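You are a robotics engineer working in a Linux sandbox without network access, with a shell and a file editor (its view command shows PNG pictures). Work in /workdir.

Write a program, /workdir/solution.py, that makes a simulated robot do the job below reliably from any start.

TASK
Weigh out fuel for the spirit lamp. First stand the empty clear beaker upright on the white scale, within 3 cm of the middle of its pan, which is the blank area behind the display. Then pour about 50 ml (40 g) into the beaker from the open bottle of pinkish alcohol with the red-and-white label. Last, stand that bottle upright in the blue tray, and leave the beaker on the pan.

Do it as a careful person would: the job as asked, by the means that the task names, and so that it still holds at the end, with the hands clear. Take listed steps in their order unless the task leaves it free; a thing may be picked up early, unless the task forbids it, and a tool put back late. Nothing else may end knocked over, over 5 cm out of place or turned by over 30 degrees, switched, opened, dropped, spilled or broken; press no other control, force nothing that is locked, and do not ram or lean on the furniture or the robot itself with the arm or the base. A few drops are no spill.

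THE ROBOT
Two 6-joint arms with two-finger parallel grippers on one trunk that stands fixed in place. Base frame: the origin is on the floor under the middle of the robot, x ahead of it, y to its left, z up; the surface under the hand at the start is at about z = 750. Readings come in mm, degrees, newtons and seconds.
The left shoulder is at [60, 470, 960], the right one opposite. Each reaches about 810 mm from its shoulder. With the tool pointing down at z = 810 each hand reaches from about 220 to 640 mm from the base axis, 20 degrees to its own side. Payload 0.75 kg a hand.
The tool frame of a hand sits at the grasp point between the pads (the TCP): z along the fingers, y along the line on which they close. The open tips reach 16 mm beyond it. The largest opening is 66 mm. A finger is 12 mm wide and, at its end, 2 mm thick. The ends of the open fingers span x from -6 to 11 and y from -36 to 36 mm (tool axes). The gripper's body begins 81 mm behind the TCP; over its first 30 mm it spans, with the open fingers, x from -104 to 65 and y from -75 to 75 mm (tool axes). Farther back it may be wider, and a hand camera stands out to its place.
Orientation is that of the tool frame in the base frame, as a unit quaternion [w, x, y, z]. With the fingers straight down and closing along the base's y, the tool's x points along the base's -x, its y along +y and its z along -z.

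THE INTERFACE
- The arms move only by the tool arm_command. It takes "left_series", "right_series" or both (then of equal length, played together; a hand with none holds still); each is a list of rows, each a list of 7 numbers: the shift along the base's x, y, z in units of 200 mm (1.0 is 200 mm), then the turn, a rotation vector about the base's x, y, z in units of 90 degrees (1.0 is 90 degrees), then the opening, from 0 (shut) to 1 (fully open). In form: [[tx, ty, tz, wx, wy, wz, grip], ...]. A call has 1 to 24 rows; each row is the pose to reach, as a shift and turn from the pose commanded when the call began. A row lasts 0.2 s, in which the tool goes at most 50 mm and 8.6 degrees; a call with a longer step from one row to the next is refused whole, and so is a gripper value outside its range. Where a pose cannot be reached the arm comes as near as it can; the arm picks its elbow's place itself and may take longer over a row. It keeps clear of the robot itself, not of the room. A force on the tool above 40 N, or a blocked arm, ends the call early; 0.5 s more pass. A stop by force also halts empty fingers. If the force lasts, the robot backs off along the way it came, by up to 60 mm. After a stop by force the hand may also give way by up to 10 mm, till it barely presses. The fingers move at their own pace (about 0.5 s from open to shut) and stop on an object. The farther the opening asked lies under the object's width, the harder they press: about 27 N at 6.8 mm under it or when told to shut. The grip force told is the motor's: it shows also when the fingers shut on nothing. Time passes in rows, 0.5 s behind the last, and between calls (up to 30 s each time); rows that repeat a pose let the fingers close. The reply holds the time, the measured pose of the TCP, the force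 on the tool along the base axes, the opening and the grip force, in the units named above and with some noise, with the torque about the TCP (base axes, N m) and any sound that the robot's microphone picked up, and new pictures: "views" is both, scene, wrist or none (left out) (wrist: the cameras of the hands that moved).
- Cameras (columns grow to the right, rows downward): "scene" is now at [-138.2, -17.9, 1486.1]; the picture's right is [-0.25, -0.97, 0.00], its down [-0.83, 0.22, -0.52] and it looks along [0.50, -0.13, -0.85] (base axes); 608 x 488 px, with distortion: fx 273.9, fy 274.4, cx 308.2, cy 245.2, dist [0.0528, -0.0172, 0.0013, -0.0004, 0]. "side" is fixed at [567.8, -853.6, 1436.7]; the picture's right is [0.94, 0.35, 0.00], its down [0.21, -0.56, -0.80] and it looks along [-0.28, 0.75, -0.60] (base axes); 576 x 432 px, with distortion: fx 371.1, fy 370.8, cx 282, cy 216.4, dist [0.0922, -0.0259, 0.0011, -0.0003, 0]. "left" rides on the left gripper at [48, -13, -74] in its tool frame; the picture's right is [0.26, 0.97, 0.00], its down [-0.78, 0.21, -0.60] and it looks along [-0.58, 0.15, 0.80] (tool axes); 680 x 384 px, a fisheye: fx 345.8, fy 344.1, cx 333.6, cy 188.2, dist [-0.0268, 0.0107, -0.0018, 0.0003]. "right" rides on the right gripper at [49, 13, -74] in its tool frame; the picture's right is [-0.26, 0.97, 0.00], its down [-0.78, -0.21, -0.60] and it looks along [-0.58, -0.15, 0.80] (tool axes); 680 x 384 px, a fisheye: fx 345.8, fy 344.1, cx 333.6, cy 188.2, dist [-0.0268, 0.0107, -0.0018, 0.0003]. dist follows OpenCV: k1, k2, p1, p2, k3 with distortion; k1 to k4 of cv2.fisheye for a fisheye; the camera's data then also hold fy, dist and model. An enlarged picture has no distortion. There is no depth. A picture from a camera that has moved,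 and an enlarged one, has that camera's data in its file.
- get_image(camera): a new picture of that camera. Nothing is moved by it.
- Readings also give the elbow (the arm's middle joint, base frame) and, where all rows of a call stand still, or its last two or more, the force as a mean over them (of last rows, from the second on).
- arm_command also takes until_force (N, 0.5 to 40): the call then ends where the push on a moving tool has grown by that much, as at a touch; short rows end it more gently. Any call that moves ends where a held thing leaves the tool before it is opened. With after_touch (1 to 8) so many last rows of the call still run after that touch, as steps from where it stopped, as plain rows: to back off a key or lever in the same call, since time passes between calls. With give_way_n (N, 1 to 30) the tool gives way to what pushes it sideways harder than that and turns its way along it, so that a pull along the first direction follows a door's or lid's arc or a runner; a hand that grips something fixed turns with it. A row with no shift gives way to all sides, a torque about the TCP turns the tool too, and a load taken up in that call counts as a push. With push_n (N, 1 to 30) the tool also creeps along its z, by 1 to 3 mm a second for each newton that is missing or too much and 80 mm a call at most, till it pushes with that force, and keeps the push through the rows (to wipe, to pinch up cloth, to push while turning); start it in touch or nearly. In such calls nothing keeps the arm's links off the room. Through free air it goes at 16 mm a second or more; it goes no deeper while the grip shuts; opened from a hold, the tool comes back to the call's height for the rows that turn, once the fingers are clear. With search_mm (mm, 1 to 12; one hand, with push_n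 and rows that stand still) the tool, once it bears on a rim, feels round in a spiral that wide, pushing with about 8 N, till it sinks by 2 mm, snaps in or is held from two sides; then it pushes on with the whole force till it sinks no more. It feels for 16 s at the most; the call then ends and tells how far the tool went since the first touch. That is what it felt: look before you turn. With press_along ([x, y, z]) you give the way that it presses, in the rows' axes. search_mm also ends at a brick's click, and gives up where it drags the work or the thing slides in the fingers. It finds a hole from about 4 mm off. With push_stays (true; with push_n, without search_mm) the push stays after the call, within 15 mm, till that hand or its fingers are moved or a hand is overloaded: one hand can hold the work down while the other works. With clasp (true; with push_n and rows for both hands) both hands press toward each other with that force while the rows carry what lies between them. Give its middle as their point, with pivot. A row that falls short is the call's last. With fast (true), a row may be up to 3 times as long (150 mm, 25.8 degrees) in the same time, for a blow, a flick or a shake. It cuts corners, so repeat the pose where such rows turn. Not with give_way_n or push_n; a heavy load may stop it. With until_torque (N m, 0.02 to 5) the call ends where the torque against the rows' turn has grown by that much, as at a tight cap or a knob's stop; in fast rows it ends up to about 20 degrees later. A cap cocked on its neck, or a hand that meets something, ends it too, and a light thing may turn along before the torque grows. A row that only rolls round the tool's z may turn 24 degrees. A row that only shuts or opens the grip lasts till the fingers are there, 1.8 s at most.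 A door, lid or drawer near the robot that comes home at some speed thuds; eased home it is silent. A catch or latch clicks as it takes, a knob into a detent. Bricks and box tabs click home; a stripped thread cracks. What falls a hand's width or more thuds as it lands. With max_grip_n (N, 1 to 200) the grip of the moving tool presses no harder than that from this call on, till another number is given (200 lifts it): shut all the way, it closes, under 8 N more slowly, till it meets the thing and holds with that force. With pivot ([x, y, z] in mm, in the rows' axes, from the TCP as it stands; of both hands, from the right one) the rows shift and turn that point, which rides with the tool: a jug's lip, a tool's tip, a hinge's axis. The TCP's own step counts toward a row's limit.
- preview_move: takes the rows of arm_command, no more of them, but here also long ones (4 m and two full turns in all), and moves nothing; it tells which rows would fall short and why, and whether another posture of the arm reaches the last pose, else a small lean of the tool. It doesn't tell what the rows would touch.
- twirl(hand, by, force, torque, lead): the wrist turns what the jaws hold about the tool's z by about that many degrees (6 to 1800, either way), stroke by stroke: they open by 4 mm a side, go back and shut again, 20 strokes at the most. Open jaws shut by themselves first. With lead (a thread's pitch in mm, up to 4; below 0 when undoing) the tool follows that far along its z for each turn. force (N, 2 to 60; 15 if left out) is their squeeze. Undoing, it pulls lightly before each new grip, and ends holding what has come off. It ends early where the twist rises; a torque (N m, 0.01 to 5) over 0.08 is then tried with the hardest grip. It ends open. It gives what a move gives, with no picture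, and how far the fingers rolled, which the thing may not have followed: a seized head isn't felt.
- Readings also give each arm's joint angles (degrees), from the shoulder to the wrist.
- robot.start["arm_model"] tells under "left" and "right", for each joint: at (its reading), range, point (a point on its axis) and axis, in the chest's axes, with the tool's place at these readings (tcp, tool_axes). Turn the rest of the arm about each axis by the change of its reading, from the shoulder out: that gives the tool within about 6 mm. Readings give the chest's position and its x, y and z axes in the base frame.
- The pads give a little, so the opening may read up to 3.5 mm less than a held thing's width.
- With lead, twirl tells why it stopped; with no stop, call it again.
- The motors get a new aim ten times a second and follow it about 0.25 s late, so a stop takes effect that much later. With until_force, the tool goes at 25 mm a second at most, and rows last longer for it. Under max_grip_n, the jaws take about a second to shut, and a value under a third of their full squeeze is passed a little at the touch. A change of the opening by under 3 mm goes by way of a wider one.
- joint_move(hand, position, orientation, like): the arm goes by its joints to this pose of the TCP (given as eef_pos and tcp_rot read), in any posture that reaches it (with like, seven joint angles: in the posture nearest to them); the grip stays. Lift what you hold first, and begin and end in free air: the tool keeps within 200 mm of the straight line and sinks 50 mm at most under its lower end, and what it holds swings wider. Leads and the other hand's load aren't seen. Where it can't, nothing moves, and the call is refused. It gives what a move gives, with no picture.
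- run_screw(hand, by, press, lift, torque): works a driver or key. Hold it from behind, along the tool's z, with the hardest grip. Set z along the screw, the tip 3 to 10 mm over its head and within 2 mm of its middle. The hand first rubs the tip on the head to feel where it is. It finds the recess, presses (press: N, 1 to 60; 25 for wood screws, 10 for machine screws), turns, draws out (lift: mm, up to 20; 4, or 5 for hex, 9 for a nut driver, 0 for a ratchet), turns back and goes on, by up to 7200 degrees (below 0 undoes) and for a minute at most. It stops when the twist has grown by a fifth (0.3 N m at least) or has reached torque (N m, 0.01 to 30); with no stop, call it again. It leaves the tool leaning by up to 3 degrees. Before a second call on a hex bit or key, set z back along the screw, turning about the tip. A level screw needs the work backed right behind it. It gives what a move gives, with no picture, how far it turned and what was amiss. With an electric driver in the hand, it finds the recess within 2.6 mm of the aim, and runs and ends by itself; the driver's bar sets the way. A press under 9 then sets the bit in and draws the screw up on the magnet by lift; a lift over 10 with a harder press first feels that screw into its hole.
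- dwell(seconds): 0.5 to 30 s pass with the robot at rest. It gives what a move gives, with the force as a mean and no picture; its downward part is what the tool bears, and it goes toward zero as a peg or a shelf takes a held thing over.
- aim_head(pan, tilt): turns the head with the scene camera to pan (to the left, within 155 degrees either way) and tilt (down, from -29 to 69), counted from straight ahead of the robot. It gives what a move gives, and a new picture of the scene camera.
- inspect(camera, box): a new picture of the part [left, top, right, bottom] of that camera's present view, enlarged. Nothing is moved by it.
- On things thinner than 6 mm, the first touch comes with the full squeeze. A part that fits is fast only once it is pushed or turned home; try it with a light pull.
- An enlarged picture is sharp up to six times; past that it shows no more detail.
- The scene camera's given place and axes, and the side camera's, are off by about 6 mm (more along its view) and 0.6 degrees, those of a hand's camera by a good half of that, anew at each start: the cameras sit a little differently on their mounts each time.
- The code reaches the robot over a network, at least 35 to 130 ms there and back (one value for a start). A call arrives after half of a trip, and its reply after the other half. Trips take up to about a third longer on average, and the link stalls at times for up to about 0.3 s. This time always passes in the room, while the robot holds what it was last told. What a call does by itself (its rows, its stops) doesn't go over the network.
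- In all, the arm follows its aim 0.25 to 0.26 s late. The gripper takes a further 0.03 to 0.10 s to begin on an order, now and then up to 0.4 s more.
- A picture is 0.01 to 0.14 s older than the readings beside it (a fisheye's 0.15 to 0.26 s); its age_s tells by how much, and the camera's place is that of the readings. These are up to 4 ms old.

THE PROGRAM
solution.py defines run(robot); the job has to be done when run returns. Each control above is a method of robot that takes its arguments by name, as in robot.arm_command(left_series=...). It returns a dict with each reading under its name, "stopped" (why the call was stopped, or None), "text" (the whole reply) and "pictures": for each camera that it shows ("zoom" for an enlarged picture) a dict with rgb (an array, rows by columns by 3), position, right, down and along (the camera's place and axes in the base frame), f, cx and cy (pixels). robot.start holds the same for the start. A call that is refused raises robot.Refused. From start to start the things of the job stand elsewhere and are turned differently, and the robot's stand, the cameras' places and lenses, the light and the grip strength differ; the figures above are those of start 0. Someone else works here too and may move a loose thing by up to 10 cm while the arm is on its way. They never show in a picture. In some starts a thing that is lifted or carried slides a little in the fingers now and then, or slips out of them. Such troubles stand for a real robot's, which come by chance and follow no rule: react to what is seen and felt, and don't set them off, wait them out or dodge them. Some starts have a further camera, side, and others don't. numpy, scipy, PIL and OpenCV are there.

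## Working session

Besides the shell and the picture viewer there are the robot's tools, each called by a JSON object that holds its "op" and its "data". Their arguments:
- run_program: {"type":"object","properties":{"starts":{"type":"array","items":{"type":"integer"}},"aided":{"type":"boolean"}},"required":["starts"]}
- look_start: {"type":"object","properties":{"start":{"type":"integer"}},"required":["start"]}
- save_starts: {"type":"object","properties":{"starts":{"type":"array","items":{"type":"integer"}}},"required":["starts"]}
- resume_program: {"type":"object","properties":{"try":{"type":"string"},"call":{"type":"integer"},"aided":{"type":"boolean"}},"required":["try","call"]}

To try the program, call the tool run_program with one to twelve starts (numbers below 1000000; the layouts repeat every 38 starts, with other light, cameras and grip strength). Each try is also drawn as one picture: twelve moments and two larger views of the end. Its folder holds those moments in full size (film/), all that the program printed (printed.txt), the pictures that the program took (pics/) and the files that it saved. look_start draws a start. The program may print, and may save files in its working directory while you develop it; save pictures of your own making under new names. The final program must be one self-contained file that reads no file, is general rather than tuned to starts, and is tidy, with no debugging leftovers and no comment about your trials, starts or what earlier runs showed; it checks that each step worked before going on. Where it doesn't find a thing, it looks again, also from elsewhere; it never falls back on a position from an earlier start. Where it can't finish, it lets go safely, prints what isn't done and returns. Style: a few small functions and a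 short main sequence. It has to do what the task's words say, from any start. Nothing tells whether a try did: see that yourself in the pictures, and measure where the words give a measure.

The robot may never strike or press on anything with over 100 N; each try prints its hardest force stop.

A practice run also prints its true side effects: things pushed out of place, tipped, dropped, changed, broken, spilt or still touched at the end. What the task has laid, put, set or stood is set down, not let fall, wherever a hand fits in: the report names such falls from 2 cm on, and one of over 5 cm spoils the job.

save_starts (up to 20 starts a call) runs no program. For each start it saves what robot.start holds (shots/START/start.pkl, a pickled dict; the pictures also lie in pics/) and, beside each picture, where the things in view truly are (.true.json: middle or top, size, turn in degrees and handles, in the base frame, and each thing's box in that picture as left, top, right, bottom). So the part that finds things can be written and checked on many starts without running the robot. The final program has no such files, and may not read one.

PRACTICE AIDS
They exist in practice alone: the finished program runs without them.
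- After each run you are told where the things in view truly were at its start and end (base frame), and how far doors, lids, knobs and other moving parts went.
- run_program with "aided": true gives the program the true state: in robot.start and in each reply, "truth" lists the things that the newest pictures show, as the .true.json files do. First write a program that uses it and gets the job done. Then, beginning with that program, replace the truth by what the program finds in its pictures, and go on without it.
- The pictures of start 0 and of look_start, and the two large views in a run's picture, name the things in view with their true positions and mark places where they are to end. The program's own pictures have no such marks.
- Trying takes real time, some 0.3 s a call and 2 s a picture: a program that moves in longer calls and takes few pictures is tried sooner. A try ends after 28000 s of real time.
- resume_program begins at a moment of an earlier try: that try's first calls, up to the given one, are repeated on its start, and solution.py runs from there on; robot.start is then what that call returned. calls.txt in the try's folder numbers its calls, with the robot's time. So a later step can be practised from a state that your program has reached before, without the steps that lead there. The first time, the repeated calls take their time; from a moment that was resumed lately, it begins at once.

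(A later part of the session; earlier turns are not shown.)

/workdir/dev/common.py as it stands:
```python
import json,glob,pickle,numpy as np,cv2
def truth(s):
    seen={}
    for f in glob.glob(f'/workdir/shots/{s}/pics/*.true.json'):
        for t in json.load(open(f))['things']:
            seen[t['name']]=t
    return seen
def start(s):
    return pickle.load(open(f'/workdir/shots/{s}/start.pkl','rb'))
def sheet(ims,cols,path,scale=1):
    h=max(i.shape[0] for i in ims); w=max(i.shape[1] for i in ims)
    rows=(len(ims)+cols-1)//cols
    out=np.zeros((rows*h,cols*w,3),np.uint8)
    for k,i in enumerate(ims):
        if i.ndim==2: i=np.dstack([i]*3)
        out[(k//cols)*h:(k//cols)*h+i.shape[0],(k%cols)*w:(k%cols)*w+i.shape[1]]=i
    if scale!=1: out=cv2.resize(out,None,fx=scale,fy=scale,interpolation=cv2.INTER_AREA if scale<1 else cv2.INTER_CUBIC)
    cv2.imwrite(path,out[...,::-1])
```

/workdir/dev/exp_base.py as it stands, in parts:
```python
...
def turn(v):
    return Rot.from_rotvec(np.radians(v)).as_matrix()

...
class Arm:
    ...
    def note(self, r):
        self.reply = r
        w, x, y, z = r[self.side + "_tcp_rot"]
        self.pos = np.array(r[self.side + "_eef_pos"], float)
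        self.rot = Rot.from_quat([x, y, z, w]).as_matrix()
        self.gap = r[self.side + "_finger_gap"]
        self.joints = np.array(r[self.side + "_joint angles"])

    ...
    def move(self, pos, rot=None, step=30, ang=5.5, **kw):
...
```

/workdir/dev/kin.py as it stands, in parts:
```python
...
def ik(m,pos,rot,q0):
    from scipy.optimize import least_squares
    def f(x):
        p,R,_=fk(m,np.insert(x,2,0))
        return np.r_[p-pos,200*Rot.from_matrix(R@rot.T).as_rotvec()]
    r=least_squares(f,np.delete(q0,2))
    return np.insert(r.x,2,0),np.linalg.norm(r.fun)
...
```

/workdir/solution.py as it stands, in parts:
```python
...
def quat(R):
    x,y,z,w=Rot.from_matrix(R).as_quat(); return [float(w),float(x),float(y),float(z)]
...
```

```bash
cd /workdir; head -40 runs/005_start0/printed.txt | cut -c1-200; cd dev; python3 -c "
from common import *
log=[l for l in pickle.load(open('/workdir/runs/005_start0/log.pkl','rb')) if l[0]!='cmd']
for t,r in log:
    print(t,[x['centre'] for x in r['truth'] if x['name']=='kitchen scale'],end='; ')
ims=[list(r['pictures'].values())[0]['rgb'] for t,r in log if t[0]!='p' and t not in ('after','sc')]
print([t for t,r in log  if t[0]!='p' and t not in ('after','sc')])
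sheet([cv2.resize(i,None,fx=384/i.shape[0],fy=384/i.shape[0]) for i in ims],4,'/workdir/pics/z.png',0.7)
"
```

```text
   reach err [ 3.2  1.9 -2.2] [-0.1 -0.1  0.3]
   reach err [-1.2 -0.2  0.6] [-0.1 -0.1  0.3]
   reach err [-0.7 -1.3  0.8] [-0.1  0.1  0.2]
right at [ 350.7 -308.3  841.9] err [-0.4 -1.5  1. ] [0.2 0.1 0. ] q [ 29.3   8.    0.  158.8   0.7 -41.7  -0.6] F [-2.7, 1.4, -2.8]
   reach err [ 2.1 -0.4 -2.3] [-0.1 -0.2  0.2]
   reach err [ 0.7 -0.7  1. ] [-0.  -0.   0.1]
   reach err [ 0.3 -0.2  1.2] [ 0. -0.  0.]
right at [ 380.4 -293.8  817.3] err [0.  0.6 1.6] [ 0.1 -0.1 -0.1] q [ 28.8  17.8   0.  151.8   0.  -44.4  -0.1] F [-5.4, -1.7, -0.8]
   TRUE alcohol bottle {'centre': [381.0, -295.0, 829.0], 'tilt': 0, 'yaw': -72.0, 'foot_top_z': [750.0, 908.0]}
grip 0 53.6 26.9
   TRUE alcohol bottle {'centre': [384.0, -302.0, 829.0], 'tilt': 2, 'yaw': -74.0, 'foot_top_z': [750.0, 909.0]}
   TRUE alcohol bottle {'centre': [381.0, -302.0, 890.0], 'tilt': 2, 'yaw': -74.0, 'foot_top_z': [810.0, 971.0]}
[ 378.3 -295.3  877.9] 53.6
   TRUE alcohol bottle {'centre': [494.0, -65.0, 879.0], 'tilt': 1, 'yaw': -51.0, 'foot_top_z': [800.0, 959.0]}
[484.6 -55.1 865. ] [ 41.4  32.2   0.   99.7 -56.6 -10.5  49.6]
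   reach err [-1.7 -0.1  2.9] [-0.2 -0.6 -0.6]
   reach err [ 0.5 -1.2  1.7] [ 0.  -0.  -0.1]
   reach err [1.6 0.1 3.8] [ 0.3 -0.3 -0. ]
right at [501.7 -64.6 857.4] err [1.1 1.5 4.1] [ 0.6 -0.1  0.2] q [ 51.2  39.1   0.  101.   47.3 -38.  -91.1] F [0.7, 1.7, -0.5]
   TRUE alcohol bottle {'centre': [495.0, -62.0, 863.0], 'tilt': 52, 'yaw': -54.0, 'foot_top_z': [789.0, 937.0]}
68.0 read tilt 67.65 lip [427.6 -10.2 888.2] q [ 53.   41.    0.  101.   46.6 -46.6 -99.5] 82.0
   TRUE alcohol bottle {'centre': [492.0, -58.0, 867.0], 'tilt': 65, 'yaw': -59.0, 'foot_top_z': [804.0, 930.0]}
69.0 read tilt 68.56 lip [425.8  -9.5 886.5] q [  53.3   41.2    0.   100.9   46.6  -47.4 -100.2] 82.9
   TRUE alcohol bottle {'centre': [491.0, -58.0, 866.0], 'tilt': 66, 'yaw': -59.0, 'foot_top_z': [804.0, 928.0]}
70.0 read tilt 69.39 lip [426.1  -9.3 886.7] q [  53.4   41.3    0.   100.9   46.7  -48.  -100.9] 83.7
   TRUE alcohol bottle {'centre': [491.0, -58.0, 867.0], 'tilt': 67, 'yaw': -60.0, 'foot_top_z': [806.0, 928.0]}
71.0 read tilt 70.20 lip [425.4  -8.7 887.4] q [  53.4   41.3    0.   100.9   45.9  -48.4 -101. ] 84.5
   TRUE alcohol bottle {'centre': [491.0, -57.0, 869.0], 'tilt': 67, 'yaw': -61.0, 'foot_top_z': [809.0, 929.0]}
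72.0 read tilt 71.35 lip [426.   -9.2 887. ] q [  53.4   41.5    0.   100.9   45.7  -49.3 -101.5] 85.4
   TRUE alcohol bottle {'centre': [492.0, -57.0, 870.0], 'tilt': 68, 'yaw': -62.0, 'foot_top_z': [811.0, 929.0]}
73.0 read tilt 72.25 lip [426.7  -9.7 886.9] q [  53.4   41.6    0.   100.8   45.7  -50.  -102.3] 86.2
   TRUE alcohol bottle {'centre': [492.0, -58.0, 871.0], 'tilt': 69, 'yaw': -63.0, 'foot_top_z': [813.0, 929.0]}
74.0 read tilt 73.32 lip [426.2  -9.3 887.1] q [  53.6   41.6    0.   100.8   45.9  -50.7 -103.1] 87.0
   TRUE alcohol bottle {'centre': [492.0, -58.0, 873.0], 'tilt': 70, 'yaw': -65.0, 'foot_top_z': [816.0, 930.0]}
75.0 read tilt 74.38 lip [425.6  -8.9 886.8] q [  53.6   41.7    0.   100.8   45.3  -51.1 -103.8] 87.8
   TRUE alcohol bottle {'centre': [492.0, -57.0, 874.0], 'tilt': 72, 'yaw': -65.0, 'foot_top_z': [818.0, 930.0]}
76.0 read tilt 75.20 lip [426.1  -9.3 886.9] q [  53.6   41.7    0.   100.8   45.3  -51.7 -104.4] 88.6
   TRUE alcohol bottle {'centre': [493.0, -58.0, 875.0], 'tilt': 72, 'yaw': -67.0, 'foot_top_z': [820.0, 930.0]}
77.0 read tilt 76.19 lip [426.8  -9.4 887.1] q [  53.6   41.8    0.   100.8   45.3  -52.3 -105. ] 89.4
   TRUE alcohol bottle {'centre': [493.0, -59.0, 876.0], 'tilt': 73, 'yaw': -68.0, 'foot_top_z': [823.0, 930.0]}
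sc [[400.0, -2.0, 759.0]]; bt40 [[400.0, -2.0, 759.0]]; bt0 [[400.0, -2.0, 759.0]]; btgrip [[400.0, -2.0, 759.0]]; btlift [[400.0, -2.0, 759.0]]; lifted [[400.0, -2.0, 759.0]]; t0 [[400.0, -2.0, 759.0]]; t55 [[400.0, -2.0, 759.0]]; t55 [[400.0, -2.0, 759.0]]; t55 [[400.0, -2.0, 759.0]]; p68 [[400.0, -2.0, 759.0]]; p69 [[400.0, -2.0, 759.0]]; p70 [[400.0, -2.0, 759.0]]; p71 [[400.0, -2.0, 759.0]]; p72 [[400.0, -2.0, 759.0]]; p73 [[400.0, -2.0, 759.0]]; p74 [[400.0, -2.0, 759.0]]; p75 [[400.0, -2.0, 759.0]]; p76 [[400.0, -2.0, 759.0]]; p77 [[400.0, -2.0, 759.0]]; p78 [[400.0, -2.0, 759.0]]; p79 [[400.0, -2.0, 759.0]]; p80 [[400.0, -2.0, 759.0]]; p81 [[400.0, -2.0, 759.0]]; p82 [[400.0, -2.0, 759.0]]; p83 [[400.0, -2.0, 759.0]]; p84 [[400.0, -2.0, 759.0]]; p85 [[400.0, -2.0, 759.0]]; t85 [[400.0, -2.0, 759.0]]; t85 [[400.0, -2.0, 759.0]]; after [[400.0, -2.0, 759.0]]; after [[400.0, -2.0, 759.0]]; after [[400.0, -2.0, 759.0]]; t0 [[373.0, 19.0, 759.0]]; ['bt40', 'bt0', 'btgrip', 'btlift', 'lifted', 't0', 't55', 't55', 't55', 't85', 't85', 't0']
```

View /workdir/pics/z.png

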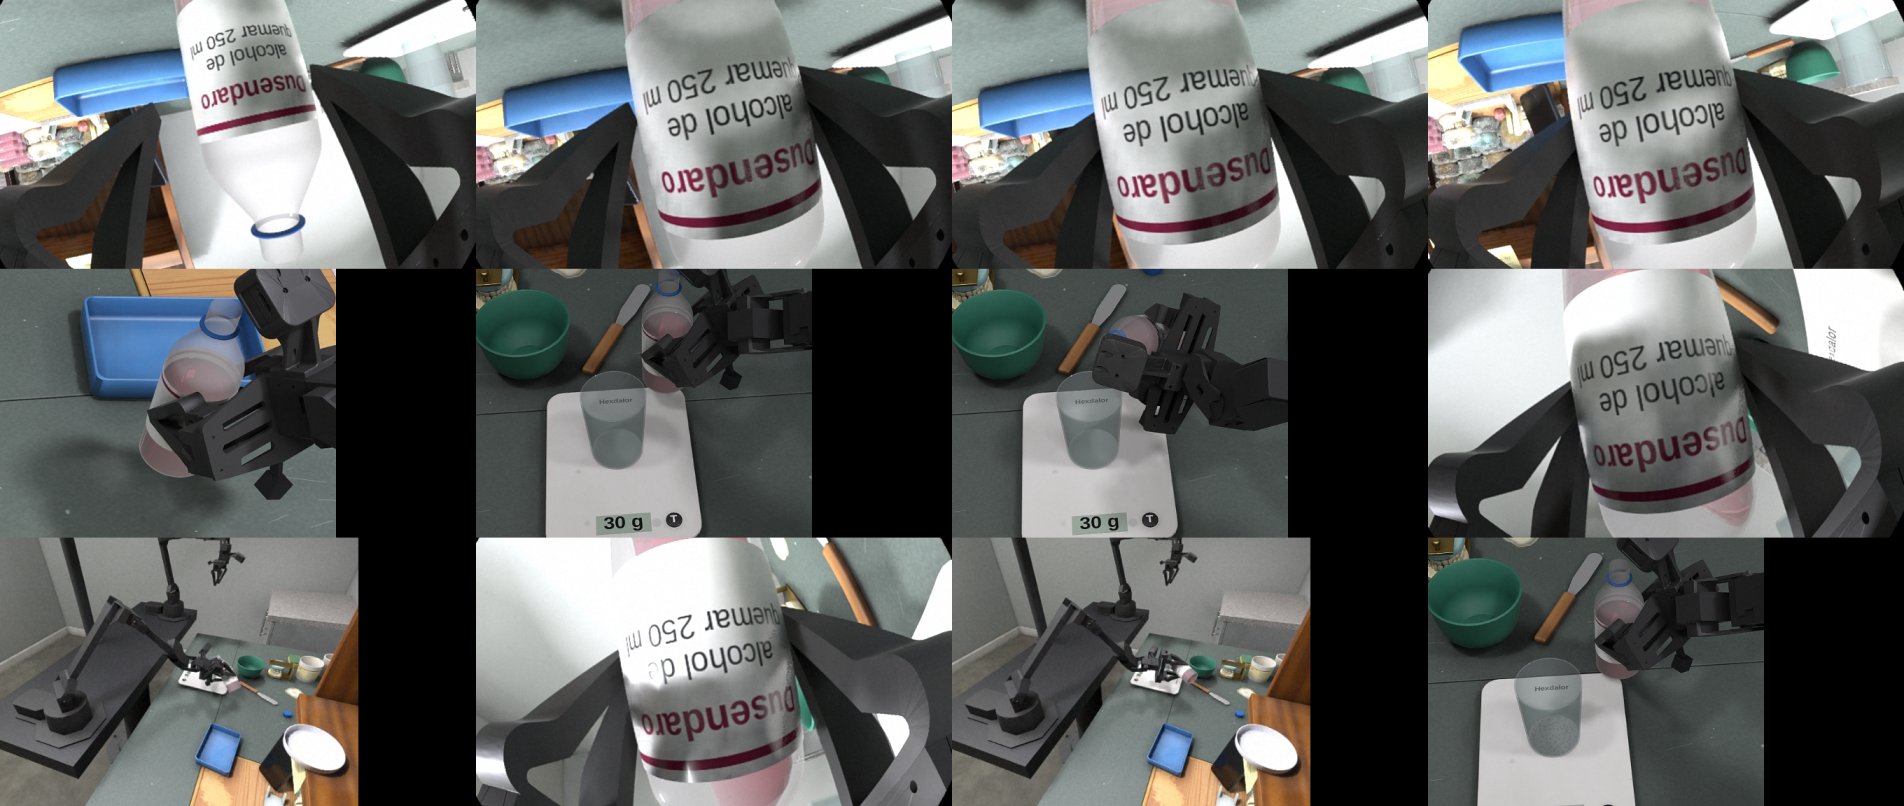

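```bash
cd /workdir; grep NOTE runs/005_start0/printed.txt; cd dev; python3 -c "
from common import *
from kin import *
np.set_printoptions(precision=1,suppress=True,linewidth=200)
L=pickle.load(open('/workdir/runs/005_start0/log.pkl','rb'))
m=start(0)['arm_model']['right']
for l in L:
    if l[0]=='cmd':
        qc,e=ik(m,l[2],l[3],l[6]); qr,e=ik(m,l[4],l[5],l[6])
        print(l[7],l[2],l[4]-l[2],'q',l[6],'dq',np.delete(qr-qc,2))
log=[l for l in L if l[0]!='cmd']
ims=[list(r['pictures'].values())[0]['rgb'] for t,r in log if t[0]=='p' or t=='after'][-12:]
sheet(ims,4,'/workdir/pics/z.png',0.6)
" | cut -c1-170 | awk 'NR<22 || NR>30'
```

```text
61.5 [ 350.3 -309.8  842.9] [-3.2 -1.9  2.2] q [ 29.    6.6   0.  159.7   0.4 -41.3  -0.1] dq [ 0.1 -1.1  0.7  0.4  0.4  0. ]
62.2 [ 353.5 -308.   840.8] [-2.  -1.6  1.5] q [ 29.    8.    0.  158.9   0.4 -41.8  -0.1] dq [ 0.2 -0.8  0.5  0.6  0.4  0.1]
63.0 [ 352.3 -308.2  841.4] [-1.3 -0.3  0.7] q [ 29.4   8.    0.  158.8   0.9 -41.9  -0.2] dq [ 0.6 -0.3  0.3  1.4  0.  -0. ]
63.7 [ 351.6 -309.5  842.3] [-0.9  1.2 -0.4] q [ 29.3   8.    0.  158.8   0.7 -41.7  -0.6] dq [ 1.3  0.1  0.1  2.5 -0.2 -0.7]
65.3 [ 380.4 -293.2  818.9] [-2.1  0.4  2.3] q [ 29.4  16.7   0.  152.2   0.8 -43.7  -0.1] dq [ 0.5 -0.9  0.3  0.8  0.7 -0. ]
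66.1 [ 382.6 -293.6  816.5] [-2.9  1.1  1.4] q [ 29.2  17.7   0.  151.9   0.6 -44.6  -0.1] dq [ 0.9 -0.6  0.4  1.3  0.4 -0. ]
66.8 [ 383.3 -294.3  817.5] [-3.2  1.3  0.2] q [ 29.   17.8   0.  151.9   0.2 -44.6  -0.1] dq [ 1.  -0.3  0.4  1.4  0.1 -0.1]
67.6 [ 383.6 -294.5  818.6] [-3.2  0.7 -1.3] q [ 28.8  17.8   0.  151.8   0.  -44.4  -0.1] dq [ 0.8  0.   0.4  1.2 -0.1 -0.1]
69.3 [ 383.6 -294.5  818.6] [-2.7  0.6 -1.2] q [ 28.7  17.8   0.  151.8  -0.3 -44.4  -0.1] dq [ 0.7  0.1  0.3  1.  -0.2 -0.1]
70.9 [ 383.6 -294.5  888.6] [ -5.3  -0.8 -10.7] q [ 28.7  -0.2   0.  151.5  -0.4 -24.7  -0.2] dq [ 0.8  1.3  0.5  2.2 -0.1 -1.7]
73.3 [487.2 -51.2 872.4] [-2.6 -3.9 -7.4] q [ 41.4  32.2   0.   99.7 -56.6 -10.5  49.6] dq [ 0.1  0.2  1.1  5.7  0.1 -5.4]
76.5 [502.8 -63.1 861.5] [ 1.4  0.5 -2.4] q [ 50.6  39.    0.  100.7  45.3 -36.7 -89.2] dq [-0.5  0.2 -0.1 -1.4  1.   1.2]
77.2 [502.8 -63.1 861.5] [ 1.7  0.1 -2.9] q [ 50.6  39.1   0.  100.7  45.4 -36.9 -89.3] dq [-0.5  0.3 -0.2 -1.4  0.9  1.2]
78.0 [501.2 -63.1 864.3] [ 1.1  1.2 -4.5] q [ 51.2  39.1   0.  100.7  46.6 -37.9 -90.2] dq [-0.4  0.5 -0.3 -1.4  0.8  1.2]
78.8 [501.7 -64.3 866. ] [-0.5  1.1 -8.3] q [ 51.2  39.1   0.  101.   46.7 -37.9 -90.3] dq [-0.2  0.8 -0.1 -1.2  0.8  1.1]
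79.6 [503.4 -64.1 869.8] [ -1.7  -0.5 -12.4] q [ 51.2  39.1   0.  101.   47.3 -38.  -91.1] dq [-0.1  1.1  0.1 -0.8  0.5  0.6]
81.3 [499.4 -60.5 869.7] [-0.3 -1.6 -5.1] q [ 53.   40.9   0.  101.   46.6 -46.5 -99.4] dq [-0.3  0.   0.4 -0.7  0.9  0.4]
82.0 [499.4 -60.5 869.7] [-0.3 -1.5 -5. ] q [ 53.   41.    0.  101.   46.6 -46.6 -99.5] dq [-0.3  0.1  0.4 -0.5  0.9  0.2]
82.9 [499.  -60.2 870.4] [-1.3 -1.2 -6. ] q [  53.3   41.2    0.   100.9   46.6  -47.4 -100.2] dq [-0.2  0.1  0.5 -0.4  0.9  0.2]
83.7 [498.6 -59.8 871.1] [-0.5 -1.7 -5.3] q [  53.4   41.3    0.   100.9   46.7  -48.  -100.9] dq [-0.3  0.   0.4 -0.4  1.   0.3]
84.5 [498.9 -60.  872.7] [-0.7 -0.4 -4.9] q [  53.4   41.3    0.   100.9   45.9  -48.4 -101. ] dq [-0.4  0.   0.5 -1.2  1.1  1.1]
92.6 [500.3 -61.1 888.5] [-0.2 -1.1 -6.5] q [  53.8   42.     0.   100.6   44.9  -54.4 -108.3] dq [-0.3  0.1  0.3 -0.4  1.1  0.4]
93.4 [500.3 -61.2 890.1] [ 0.1 -0.1 -5.6] q [  53.8   42.1    0.   100.6   44.2  -55.  -108.9] dq [-0.4  0.2  0.3 -1.   1.   0.7]
94.2 [500.3 -61.2 891.7] [ 0.4 -0.7 -5.3] q [  53.8   42.1    0.   100.6   44.2  -55.7 -109.5] dq [-0.3  0.1  0.3 -0.7  1.   0.6]
95.0 [500.3 -61.1 893.3] [ 0.8 -1.4 -5. ] q [  53.8   42.1    0.   100.6   44.2  -56.3 -110.2] dq [-0.4  0.   0.3 -0.5  1.1  0.6]
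96.0 [500.3 -61.1 894.9] [ 0.3  0.1 -3.9] q [  53.9   42.1    0.   100.6   43.3  -56.9 -110.4] dq [-0.4  0.   0.3 -1.2  0.9  1. ]
97.4 [502.7 -63.  862. ] [ -3.1  -1.6 -24.1] q [ 51.4  41.5   0.  100.6  46.5 -38.7 -91. ] dq [ 0.1  2.5 -0.2 -0.4 -0.2  0.2]
103.9 [487.2 -51.2 872.4] [ -6.1  -4.3 -30.7] q [ 41.7  34.7   0.   99.3 -57.8  -9.9  51.3] dq [ 0.4  2.6  0.6  4.4  0.8 -3.6]
```

View /workdir/pics/z.png

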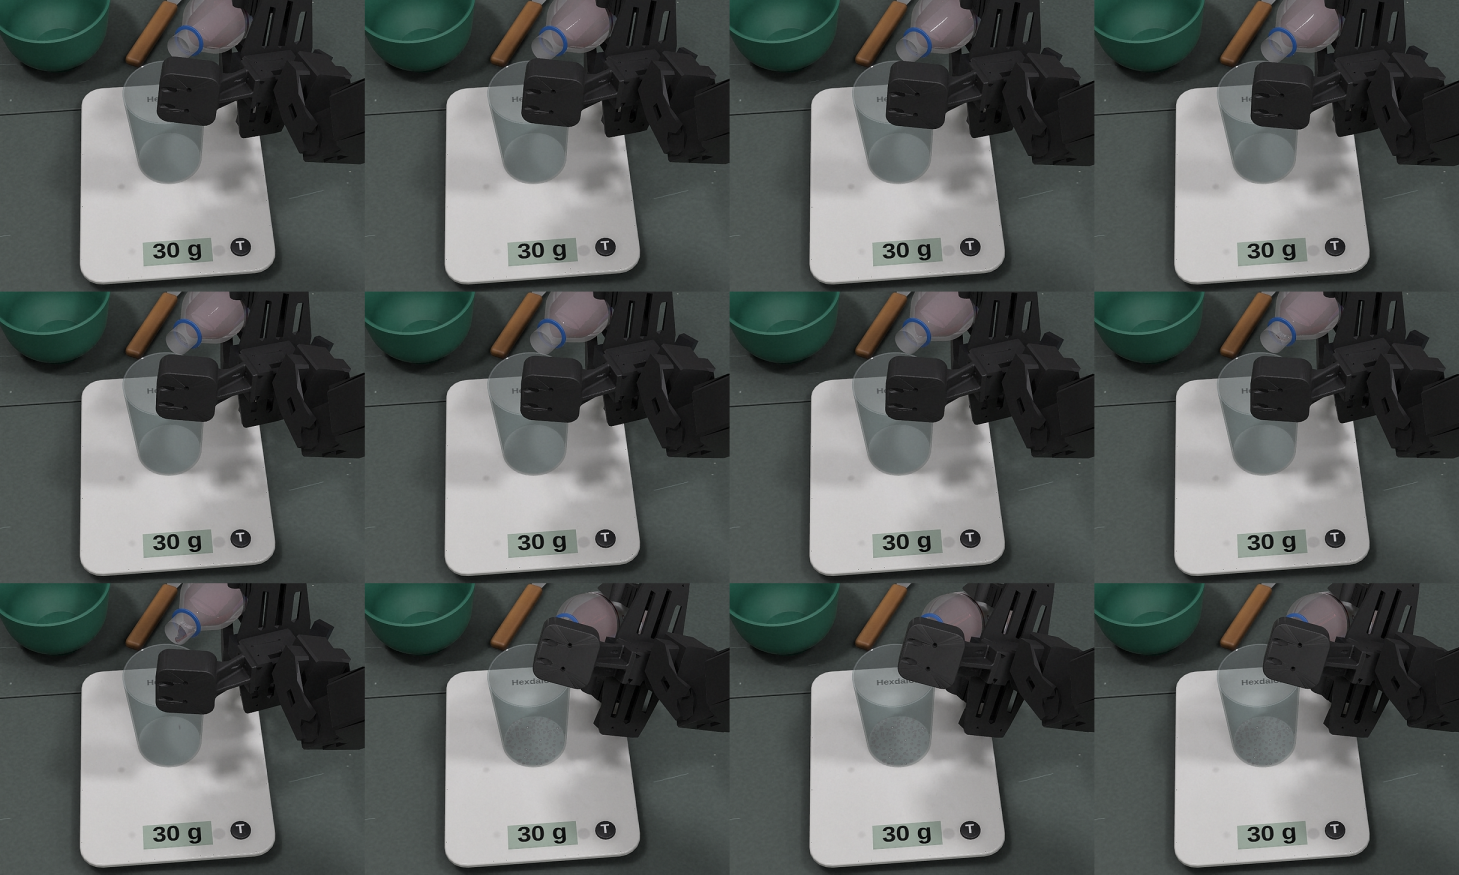

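```bash
cd /workdir/dev; cat > exp4.py <<'EOF'
def fk(m,q):
    R=np.eye(3); t=np.zeros(3)
    for a,p,ax,qq in zip(m['at'],m['point'],m['axis'],q):
        p=np.array(p); ax=np.array(ax)
        if not ax.any(): continue
        r=turn(ax/np.linalg.norm(ax)*(qq-a))
        t=R@(p-r@p)+t; R=R@r
    return R@np.array(m['tcp'])+t+[0,0,960], R@np.array(m['tool_axes']).T
def main(robot):
    for side in ("right","left"):
        A=Arm(robot,side); m=robot.start["arm_model"][side]
        posts=[[0,-20,0,100,0,95,0],[5,-15,0,150,20,-50,0],[35,12,0,100,30,-40,-90],[45,35,0,60,40,-40,-90]] if side=="right" else [[5,-20,0,100,0,95,0],[35,10,0,70,20,70,20]]
        for q in posts:
            q=np.array(q,float); p,Rm=fk(m,q)
            r=robot.joint_move(hand=side,position=[float(v) for v in p],orientation=quat(Rm),like=[float(v) for v in q]); A.note(r); A.cmd_pos,A.cmd_rot=p,Rm
            print(side,q,p,"after joint_move",np.delete(A.joints-q,2), A.pos-p)
            out=[]
            for d in (-2,2,-2,2):
                qq=q+np.array([1,1,0,1,1,1,1])*d
                A.move(*fk(m,qq),step=15)
                out.append(np.delete(A.joints-qq,2))
            out=np.array(out)
            print("   friction",(out[2]-out[3])/2,(out[2]-out[1])/2,"bias",(out[2]+out[3])/2, "fk err",A.pos-fk(m,A.joints)[0])
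        if side=="right":
            q=np.array(posts[1],float); p,Rm=fk(m,q)
            robot.joint_move(hand=side,position=[float(v) for v in p],orientation=quat(Rm),like=[float(v) for v in q])
EOF
cat exp_base.py exp4.py > ../solution.py
python3 -c "
from kin import *
np.set_printoptions(precision=0,suppress=True)
m=start(0)['arm_model']
for q in [[0,-20,0,100,0,95,0],[5,-15,0,150,20,-50,0],[35,12,0,100,30,-40,-90],[45,35,0,60,40,-40,-90]]: print(fk(m['right'],q)[0])
for q in [[5,-20,0,100,0,95,0],[35,10,0,70,20,70,20]]: print(fk(m['left'],q)[0])
"
```

```text
[ 326. -470. 1115.]
[ 448. -489. 1064.]
[ 574. -189. 1175.]
[ 600.  -47. 1230.]
[ 325.  447. 1115.]
[ 436.  128. 1135.]
```

{"op": "run_program", "data": {"starts": [0,3,5,8,13,16], "aided": true}}

```text
start 0: the program crashed; ended at 25 s after 16 calls; force stops 0; side effects: none; picture: runs/006_start0/film.png
truly, at the start (base frame, mm): water beaker middle [416.0, 218.0, 798.0], turned 152.0 degrees; kitchen scale pan top [418.0, -2.0, 768.0], turned -90.0 degrees; alcohol bottle middle [379.0, -294.0, 829.0], turned -69.0 degrees; finished tray top [537.0, -354.0, 754.0], turned -96.0 degrees; kitchen scale tare button middle [314.0, -57.0, 769.0], slid to -0.0 (shut 0.0, open 2.0); kitchen scale middle [400.0, -2.0, 759.0], turned -90.0 degrees; green mixing bowl middle [580.0, 108.0, 788.0], turned -90.0 degrees; blue job tray middle [537.0, -354.0, 765.0], turned -96.0 degrees; plaster mixing spatula middle [633.0, -11.0, 755.0], turned -28.0 degrees
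truly, at the end (base frame, mm): water beaker middle [416.0, 218.0, 798.0], turned 152.0 degrees; kitchen scale pan top [418.0, -2.0, 768.0], turned -90.0 degrees; alcohol bottle middle [379.0, -294.0, 829.0], turned -69.0 degrees; finished tray top [537.0, -354.0, 754.0], turned -96.0 degrees; kitchen scale tare button middle [314.0, -57.0, 769.0], slid to -0.0 (shut 0.0, open 2.0); kitchen scale middle [400.0, -2.0, 759.0], turned -90.0 degrees; white plastic dish middle [705.0, -514.0, 1067.0], turned -90.0 degrees; black phone middle [713.0, -380.0, 829.0], turned -46.0 degrees; yellow note middle [692.0, -532.0, 1027.0], turned -90.0 degrees; green mixing bowl middle [580.0, 108.0, 788.0], turned -90.0 degrees; blue bottle cap middle [750.0, -102.0, 758.0], turned -90.0 degrees; plaster mixing spatula middle [633.0, -11.0, 755.0], turned -28.0 degrees; blue job tray middle [537.0, -354.0, 765.0], turned -96.0 degrees
truly, parts that move: kitchen scale tare button slides from 0 (shut) to 2 (open) mm: -0 at the start, -0 to -0 on the way, -0 at the end
right [  0. -20.   0. 100.   0.  95.   0.] [ 326.2 -470.  1115.4] after joint_move [ 0.3  1.4 -0.1  0.   0.1  0.1] [ 3.7  1.2 -5.8]
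   friction [0.2 0.8 0.4 0.1 0.2 0.5] [0.2 0.8 0.4 0.2 0.3 0.3] bias [-0.2  0.7  0.3  0.   0.2 -0.2] fk err [0.1 0.  0.6]
right [  5. -15.   0. 150.  20. -50.   0.] [ 447.6 -488.6 1064.1] after joint_move [-0.3 -0.1 -0.2 -0.2  0.8  0. ] [ 0.5 -0.8 -0.8]
   friction [0.2 0.7 0.4 0.2 0.3 0. ] [ 0.4  0.7  0.4  0.4  0.4 -0.1] bias [0.  0.9 0.2 0.1 0.2 0. ] fk err [-0.1  0.2  0.3]
right [ 35.  12.   0. 100.  30. -40. -90.] [ 573.9 -188.5 1174.6] after joint_move [-0.2  0.2  1.   0.1  0.2  0. ] [  0.4  -1.5 -10.2]
   friction [ 0.2  1.   0.4  0.2  0.4 -0. ] [0.1 1.  0.4 0.  0.5 0.2] bias [-0.1  1.1  0.4 -0.   0.4  0. ] fk err [-0.2  0.3 -0. ]
Traceback (most recent call last):
  File "solution.py", line 128, in run
    try: main(robot)
         ~~~~^^^^^^^
  File "solution.py", line 144, in main
    r=robot.joint_move(hand=side,position=[float(v) for v in p],orientation=quat(Rm),like=[float(v) for v in q]); A.note(r); A.cmd_pos,A.cmd_rot=p,Rm
Refused: it found no way there; nothing moved

start 3: the program crashed; ended at 26 s after 16 calls; force stops 0; side effects: none; picture: runs/006_start3/film.png
truly, at the start (base frame, mm): water beaker middle [317.0, 262.0, 798.0], turned -3.0 degrees; kitchen scale pan top [418.0, 18.0, 768.0], turned -90.0 degrees; alcohol bottle middle [385.0, -244.0, 829.0], turned -9.0 degrees; finished tray top [529.0, -221.0, 754.0], turned 26.0 degrees; kitchen scale middle [400.0, 18.0, 759.0], turned -90.0 degrees; kitchen scale tare button middle [314.0, -37.0, 769.0], slid to -0.0 (shut 0.0, open 2.0); green mixing bowl middle [580.0, 128.0, 788.0], turned -90.0 degrees; plaster mixing spatula middle [633.0, 9.0, 755.0], turned -28.0 degrees; blue job tray middle [529.0, -221.0, 765.0], turned 26.0 degrees
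truly, at the end (base frame, mm): water beaker middle [317.0, 262.0, 798.0], turned -3.0 degrees; kitchen scale pan top [418.0, 18.0, 768.0], turned -90.0 degrees; alcohol bottle middle [385.0, -244.0, 829.0], turned -9.0 degrees; finished tray top [529.0, -221.0, 754.0], turned 26.0 degrees; kitchen scale middle [400.0, 18.0, 759.0], turned -90.0 degrees; kitchen scale tare button middle [314.0, -37.0, 769.0], slid to -0.0 (shut 0.0, open 2.0); green mixing bowl middle [580.0, 128.0, 788.0], turned -90.0 degrees; blue job tray middle [529.0, -221.0, 765.0], turned 26.0 degrees; blue bottle cap middle [750.0, -82.0, 758.0], turned -90.0 degrees; plaster mixing spatula middle [633.0, 9.0, 755.0], turned -28.0 degrees; black phone middle [713.0, -480.0, 829.0], turned -46.0 degrees
truly, parts that move: kitchen scale tare button slides from 0 (shut) to 2 (open) mm: -0 at the start, -0 to -0 on the way, -0 at the end
right [  0. -20.   0. 100.   0.  95.   0.] [ 326.3 -470.  1115.4] after joint_move [ 0.2  1.8 -0.4  0.   0.4  0.2] [ 4.6  0.9 -6.3]
   friction [0.3 0.7 0.6 0.  0.1 0.3] [0.2 0.7 0.6 0.  0.2 0.2] bias [-0.1  0.8  0.4 -0.2 -0.1 -0.2] fk err [0.2 0.3 0.1]
right [  5. -15.   0. 150.  20. -50.   0.] [ 447.5 -488.6 1064. ] after joint_move [ 0.1 -0.1 -0.2  0.4  0.5 -0.3] [ 0.5 -0.2 -0. ]
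   friction [ 0.1  0.7  0.7 -0.1  0.1  0.4] [ 0.   0.9  0.5 -0.2  0.1  0.4] bias [-0.1  0.8  0.3  0.1  0.1  0. ] fk err [ 0.2  0.1 -0.2]
right [ 35.  12.   0. 100.  30. -40. -90.] [ 573.7 -188.5 1174.6] after joint_move [-0.3  0.1  1.2 -0.4 -0.1  0.8] [  0.6  -2.5 -10.1]
   friction [0.2 1.2 0.5 0.  0.1 0.3] [0.2 1.  0.6 0.2 0.1 0.1] bias [-0.1  1.2  0.5 -0.2  0.2  0.1] fk err [ 0.1  0.3 -0.2]
Traceback (most recent call last):
  File "solution.py", line 128, in run
    try: main(robot)
         ~~~~^^^^^^^
  File "solution.py", line 144, in main
    r=robot.joint_move(hand=side,position=[float(v) for v in p],orientation=quat(Rm),like=[float(v) for v in q]); A.note(r); A.cmd_pos,A.cmd_rot=p,Rm
Refused: it found no way there; nothing moved

start 5: the program crashed; ended at 26 s after 16 calls; force stops 0; side effects: none; picture: runs/006_start5/film.png
truly, at the start (base frame, mm): water beaker middle [378.0, 315.0, 798.0], turned 165.0 degrees; kitchen scale pan top [468.0, 66.0, 768.0], turned -90.0 degrees; alcohol bottle middle [312.0, -108.0, 829.0], turned 163.0 degrees; finished tray top [528.0, -224.0, 754.0], turned -172.0 degrees; kitchen scale tare button middle [364.0, 11.0, 769.0], slid to -0.0 (shut 0.0, open 2.0); kitchen scale middle [450.0, 66.0, 759.0], turned -90.0 degrees; green mixing bowl middle [630.0, 176.0, 788.0], turned -90.0 degrees; blue job tray middle [528.0, -224.0, 765.0], turned -172.0 degrees
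truly, at the end (base frame, mm): water beaker middle [378.0, 315.0, 798.0], turned 165.0 degrees; kitchen scale pan top [468.0, 66.0, 768.0], turned -90.0 degrees; alcohol bottle middle [312.0, -108.0, 829.0], turned 163.0 degrees; finished tray top [528.0, -224.0, 754.0], turned -172.0 degrees; kitchen scale tare button middle [364.0, 11.0, 769.0], slid to -0.0 (shut 0.0, open 2.0); kitchen scale middle [450.0, 66.0, 759.0], turned -90.0 degrees; blue job tray middle [528.0, -224.0, 765.0], turned -172.0 degrees; green mixing bowl middle [630.0, 176.0, 788.0], turned -90.0 degrees; white plastic dish middle [755.0, -564.0, 1067.0], turned -90.0 degrees; black phone middle [763.0, -430.0, 829.0], turned -46.0 degrees; yellow note middle [742.0, -582.0, 1027.0], turned -90.0 degrees
truly, parts that move: kitchen scale tare button slides from 0 (shut) to 2 (open) mm: -0 at the start, -0 to -0 on the way, -0 at the end
right [  0. -20.   0. 100.   0.  95.   0.] [ 326.2 -470.  1115.5] after joint_move [ 0.2  1.4 -0.2  0.   0.3  0. ] [ 3.1  0.9 -5.5]
   friction [0.2 0.8 0.4 0.2 0.3 0.1] [0.2 0.7 0.4 0.2 0.4 0.1] bias [-0.   0.3  0.4  0.   0.1 -0.2] fk err [-0.2 -0.4  0.1]
right [  5. -15.   0. 150.  20. -50.   0.] [ 447.5 -488.6 1064. ] after joint_move [-0.1 -0.1 -0.2 -0.2  0.8 -0.1] [ 0.8  0.4 -0.8]
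   friction [0.2 0.7 0.5 0.  0.2 0.2] [ 0.2  0.8  0.5 -0.1  0.2  0.2] bias [ 0.1  0.7  0.4  0.2  0.  -0.1] fk err [-0.1  0.  -0.2]
right [ 35.  12.   0. 100.  30. -40. -90.] [ 573.8 -188.6 1174.5] after joint_move [-0.3  0.1  1.1 -0.2  0.1  0.6] [ 0.3 -2.8 -9.8]
   friction [0.2 1.  0.6 0.1 0.2 0.2] [ 0.2  1.   0.5  0.1  0.4 -0.1] bias [-0.1  1.1  0.4 -0.1  0.3 -0.2] fk err [ 0.2 -0.1 -0.8]
Traceback (most recent call last):
  File "solution.py", line 128, in run
    try: main(robot)
         ~~~~^^^^^^^
  File "solution.py", line 144, in main
    r=robot.joint_move(hand=side,position=[float(v) for v in p],orientation=quat(Rm),like=[float(v) for v in q]); A.note(r); A.cmd_pos,A.cmd_rot=p,Rm
Refused: it found no way there; nothing moved

start 8: the program crashed; ended at 25 s after 16 calls; force stops 0; side effects: none; picture: runs/006_start8/film.png
truly, at the start (base frame, mm): water beaker middle [302.0, 200.0, 798.0], turned -120.0 degrees; kitchen scale pan top [418.0, -54.0, 768.0], turned -90.0 degrees; alcohol bottle middle [419.0, -326.0, 829.0], turned 3.0 degrees; finished tray top [563.0, -241.0, 754.0], turned -86.0 degrees; kitchen scale tare button middle [314.0, -109.0, 769.0], slid to -0.0 (shut 0.0, open 2.0); kitchen scale middle [400.0, -54.0, 759.0], turned -90.0 degrees; blue job tray middle [563.0, -241.0, 765.0], turned -86.0 degrees; plaster mixing spatula middle [633.0, -63.0, 755.0], turned -28.0 degrees; green mixing bowl middle [580.0, 56.0, 788.0], turned -90.0 degrees
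truly, at the end (base frame, mm): water beaker middle [302.0, 200.0, 798.0], turned -120.0 degrees; kitchen scale pan top [418.0, -54.0, 768.0], turned -90.0 degrees; alcohol bottle middle [419.0, -326.0, 829.0], turned 3.0 degrees; finished tray top [563.0, -241.0, 754.0], turned -86.0 degrees; blue job tray middle [563.0, -241.0, 765.0], turned -86.0 degrees; plaster mixing spatula middle [633.0, -63.0, 755.0], turned -28.0 degrees; kitchen scale middle [400.0, -54.0, 759.0], turned -90.0 degrees; kitchen scale tare button middle [314.0, -109.0, 769.0], slid to -0.0 (shut 0.0, open 2.0); blue bottle cap middle [750.0, -154.0, 758.0], turned -90.0 degrees; green mixing bowl middle [580.0, 56.0, 788.0], turned -90.0 degrees; black phone middle [713.0, -430.0, 829.0], turned -46.0 degrees; white plastic dish middle [705.0, -564.0, 1067.0], turned -90.0 degrees; yellow note middle [692.0, -582.0, 1027.0], turned -90.0 degrees; articulator upper arm middle [701.0, 106.0, 804.0], turned to -0.0 degrees (shut 0.0, open 115.0)
truly, parts that move: kitchen scale tare button slides from 0 (shut) to 2 (open) mm: -0 at the start, -0 to -0 on the way, -0 at the end; tooth case lid turns from 0 (shut) to 150 (open) degrees: -0 at the start, -0 to -0 on the way, -0 at the end; articulator upper arm turns from 0 (shut) to 115 (open) degrees: -0 at the start, -0 to -0 on the way, -0 at the end
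right [  0. -20.   0. 100.   0.  95.   0.] [ 326.2 -470.  1115.3] after joint_move [ 0.3  1.3 -0.1  0.  -0.2  0.4] [ 4.5  1.5 -5.5]
   friction [0.2 0.8 0.4 0.1 0.4 0.3] [0.2 0.7 0.4 0.1 0.4 0.2] bias [-0.1  0.6  0.3  0.1  0.1 -0.2] fk err [-0.1 -0.3 -0.1]
right [  5. -15.   0. 150.  20. -50.   0.] [ 447.6 -488.7 1064. ] after joint_move [-0.1 -0.1 -0.2 -0.1  0.8  0.1] [ 0.9  0.5 -0.4]
   friction [ 0.3  0.5  0.5  0.2  0.4 -0.2] [ 0.   0.6  0.5 -0.2  0.3  0.1] bias [ 0.   0.9  0.5  0.  -0.1  0.1] fk err [0.3 0.3 0.6]
right [ 35.  12.   0. 100.  30. -40. -90.] [ 573.9 -188.5 1174.4] after joint_move [ 0.   0.3  0.9  0.5 -0.2 -0.2] [  0.4  -1.8 -10. ]
   friction [ 0.1  1.   0.6 -0.1  0.2  0.2] [ 0.1  1.1  0.5 -0.1  0.2  0.4] bias [-0.1  1.3  0.3 -0.1  0.4  0.1] fk err [-0.  -0.1 -0.7]
Traceback (most recent call last):
  File "solution.py", line 128, in run
    try: main(robot)
         ~~~~^^^^^^^
  File "solution.py", line 144, in main
    r=robot.joint_move(hand=side,position=[float(v) for v in p],orientation=quat(Rm),like=[float(v) for v in q]); A.note(r); A.cmd_pos,A.cmd_rot=p,Rm
Refused: it found no way there; nothing moved

start 13: the program crashed; ended at 26 s after 16 calls; force stops 0; side effects: none; picture: runs/006_start13/film.png
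truly, at the start (base frame, mm): water beaker middle [301.0, 257.0, 798.0], turned 55.0 degrees; kitchen scale pan top [372.0, 0.0, 768.0], turned -90.0 degrees; alcohol bottle middle [306.0, -212.0, 829.0], turned 97.0 degrees; finished tray top [496.0, -253.0, 754.0], turned -17.0 degrees; kitchen scale tare button middle [268.0, -55.0, 769.0], slid to -0.0 (shut 0.0, open 2.0); kitchen scale middle [354.0, 0.0, 759.0], turned -90.0 degrees; blue job tray middle [496.0, -253.0, 765.0], turned -17.0 degrees; plaster mixing spatula middle [587.0, -9.0, 755.0], turned -28.0 degrees; green mixing bowl middle [539.0, 101.0, 788.0], turned -90.0 degrees
truly, at the end (base frame, mm): water beaker middle [301.0, 257.0, 798.0], turned 55.0 degrees; kitchen scale pan top [372.0, 0.0, 768.0], turned -90.0 degrees; alcohol bottle middle [306.0, -212.0, 829.0], turned 97.0 degrees; finished tray top [496.0, -253.0, 754.0], turned -17.0 degrees; kitchen scale middle [354.0, 0.0, 759.0], turned -90.0 degrees; kitchen scale tare button middle [268.0, -55.0, 769.0], slid to -0.0 (shut 0.0, open 2.0); blue job tray middle [496.0, -253.0, 765.0], turned -17.0 degrees; blue bottle cap middle [704.0, -100.0, 758.0], turned -90.0 degrees; plaster mixing spatula middle [587.0, -9.0, 755.0], turned -28.0 degrees; green mixing bowl middle [539.0, 101.0, 788.0], turned -90.0 degrees; black phone middle [713.0, -430.0, 829.0], turned -46.0 degrees; white plastic dish middle [705.0, -564.0, 1067.0], turned -90.0 degrees
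truly, parts that move: kitchen scale tare button slides from 0 (shut) to 2 (open) mm: -0 at the start, -0 to -0 on the way, -0 at the end
right [  0. -20.   0. 100.   0.  95.   0.] [ 326.3 -470.  1115.4] after joint_move [ 0.   1.4 -0.1  0.2 -0.2 -0.2] [ 4.7  0.6 -6.1]
   friction [0.2 0.8 0.4 0.2 0.4 0.2] [0.1 0.8 0.4 0.2 0.2 0. ] bias [ 0.1  0.7  0.4 -0.1 -0.1  0.2] fk err [-0.2  0.1 -0.5]
right [  5. -15.   0. 150.  20. -50.   0.] [ 447.5 -488.6 1064. ] after joint_move [-0.1  0.1  0.  -0.2  0.1  0.1] [ 0.4  0.  -1.1]
   friction [ 0.6  0.6  0.5  0.9  0.2 -0.6] [ 0.4  0.8  0.3  0.5  0.3 -0.2] bias [0.1 0.8 0.5 0.1 0.  0.2] fk err [ 0.2 -0.1  0.2]
right [ 35.  12.   0. 100.  30. -40. -90.] [ 573.8 -188.6 1174.4] after joint_move [-0.2  0.2  1.  -0.1  0.1  0.3] [ 0.1 -1.5 -9.3]
   friction [0.1 1.  0.5 0.1 0.2 0.3] [0.1 0.8 0.6 0.1 0.3 0.2] bias [ 0.1  1.1  0.5  0.2  0.2 -0.1] fk err [ 0.3 -0.3 -0.6]
Traceback (most recent call last):
  File "solution.py", line 128, in run
    try: main(robot)
         ~~~~^^^^^^^
  File "solution.py", line 144, in main
    r=robot.joint_move(hand=side,position=[float(v) for v in p],orientation=quat(Rm),like=[float(v) for v in q]); A.note(r); A.cmd_pos,A.cmd_rot=p,Rm
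Refused: it found no way there; nothing moved

start 16: the program crashed; ended at 27 s after 16 calls; force stops 0; side effects: none; picture: runs/006_start16/film.png
truly, at the start (base frame, mm): water beaker middle [428.0, 250.0, 798.0], turned -66.0 degrees; kitchen scale pan top [468.0, -44.0, 768.0], turned -90.0 degrees; alcohol bottle middle [349.0, -183.0, 829.0], turned 54.0 degrees; finished tray top [529.0, -342.0, 754.0], turned 1.0 degrees; kitchen scale tare button middle [364.0, -99.0, 769.0], slid to -0.0 (shut 0.0, open 2.0); kitchen scale middle [450.0, -44.0, 759.0], turned -90.0 degrees; green mixing bowl middle [630.0, 66.0, 788.0], turned -90.0 degrees; blue job tray middle [529.0, -342.0, 765.0], turned 1.0 degrees; plaster mixing spatula middle [683.0, -53.0, 755.0], turned -28.0 degrees
truly, at the end (base frame, mm): water beaker middle [428.0, 250.0, 798.0], turned -66.0 degrees; kitchen scale pan top [468.0, -44.0, 768.0], turned -90.0 degrees; alcohol bottle middle [349.0, -183.0, 829.0], turned 54.0 degrees; finished tray top [529.0, -342.0, 754.0], turned 1.0 degrees; kitchen scale middle [450.0, -44.0, 759.0], turned -90.0 degrees; kitchen scale tare button middle [364.0, -99.0, 769.0], slid to -0.0 (shut 0.0, open 2.0); plaster mixing spatula middle [683.0, -53.0, 755.0], turned -28.0 degrees; green mixing bowl middle [630.0, 66.0, 788.0], turned -90.0 degrees; blue job tray middle [529.0, -342.0, 765.0], turned 1.0 degrees; blue bottle cap middle [800.0, -144.0, 758.0], turned -90.0 degrees
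truly, parts that move: kitchen scale tare button slides from 0 (shut) to 2 (open) mm: -0 at the start, -0 to -0 on the way, -0 at the end
right [  0. -20.   0. 100.   0.  95.   0.] [ 326.3 -470.  1115.4] after joint_move [ 0.4  1.6 -0.3  0.   0.3  0.2] [ 3.9  1.2 -5.7]
   friction [-0.1  0.9  0.2  0.2  0.6 -0.1] [0.1 0.8 0.5 0.2 0.4 0.2] bias [-0.2  0.4  0.5 -0.1  0.1 -0.1] fk err [-0.3  0.3 -0.3]
right [  5. -15.   0. 150.  20. -50.   0.] [ 447.5 -488.6 1063.9] after joint_move [-0.1  0.  -0.1 -0.1  0.3  0.1] [ 0.3 -0.5 -0.5]
   friction [0.1 0.6 0.7 0.  0.4 0.2] [0.2 0.9 0.5 0.2 0.1 0.3] bias [ 0.1  1.1  0.3  0.  -0.4  0.2] fk err [ 0.   0.  -0.6]
right [ 35.  12.   0. 100.  30. -40. -90.] [ 573.8 -188.4 1174.4] after joint_move [-0.2  0.2  1.  -0.3  0.   0.3] [ 0.4 -1.9 -9.7]
   friction [ 0.3  1.1  0.4  0.6  0.3 -0.3] [0.2 1.  0.6 0.3 0.3 0.1] bias [0.1 1.3 0.6 0.2 0.  0. ] fk err [-0.1  0.4 -0.2]
Traceback (most recent call last):
  File "solution.py", line 128, in run
    try: main(robot)
         ~~~~^^^^^^^
  File "solution.py", line 144, in main
    r=robot.joint_move(hand=side,position=[float(v) for v in p],orientation=quat(Rm),like=[float(v) for v in q]); A.note(r); A.cmd_pos,A.cmd_rot=p,Rm
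Refused: it found no way there; nothing moved
```

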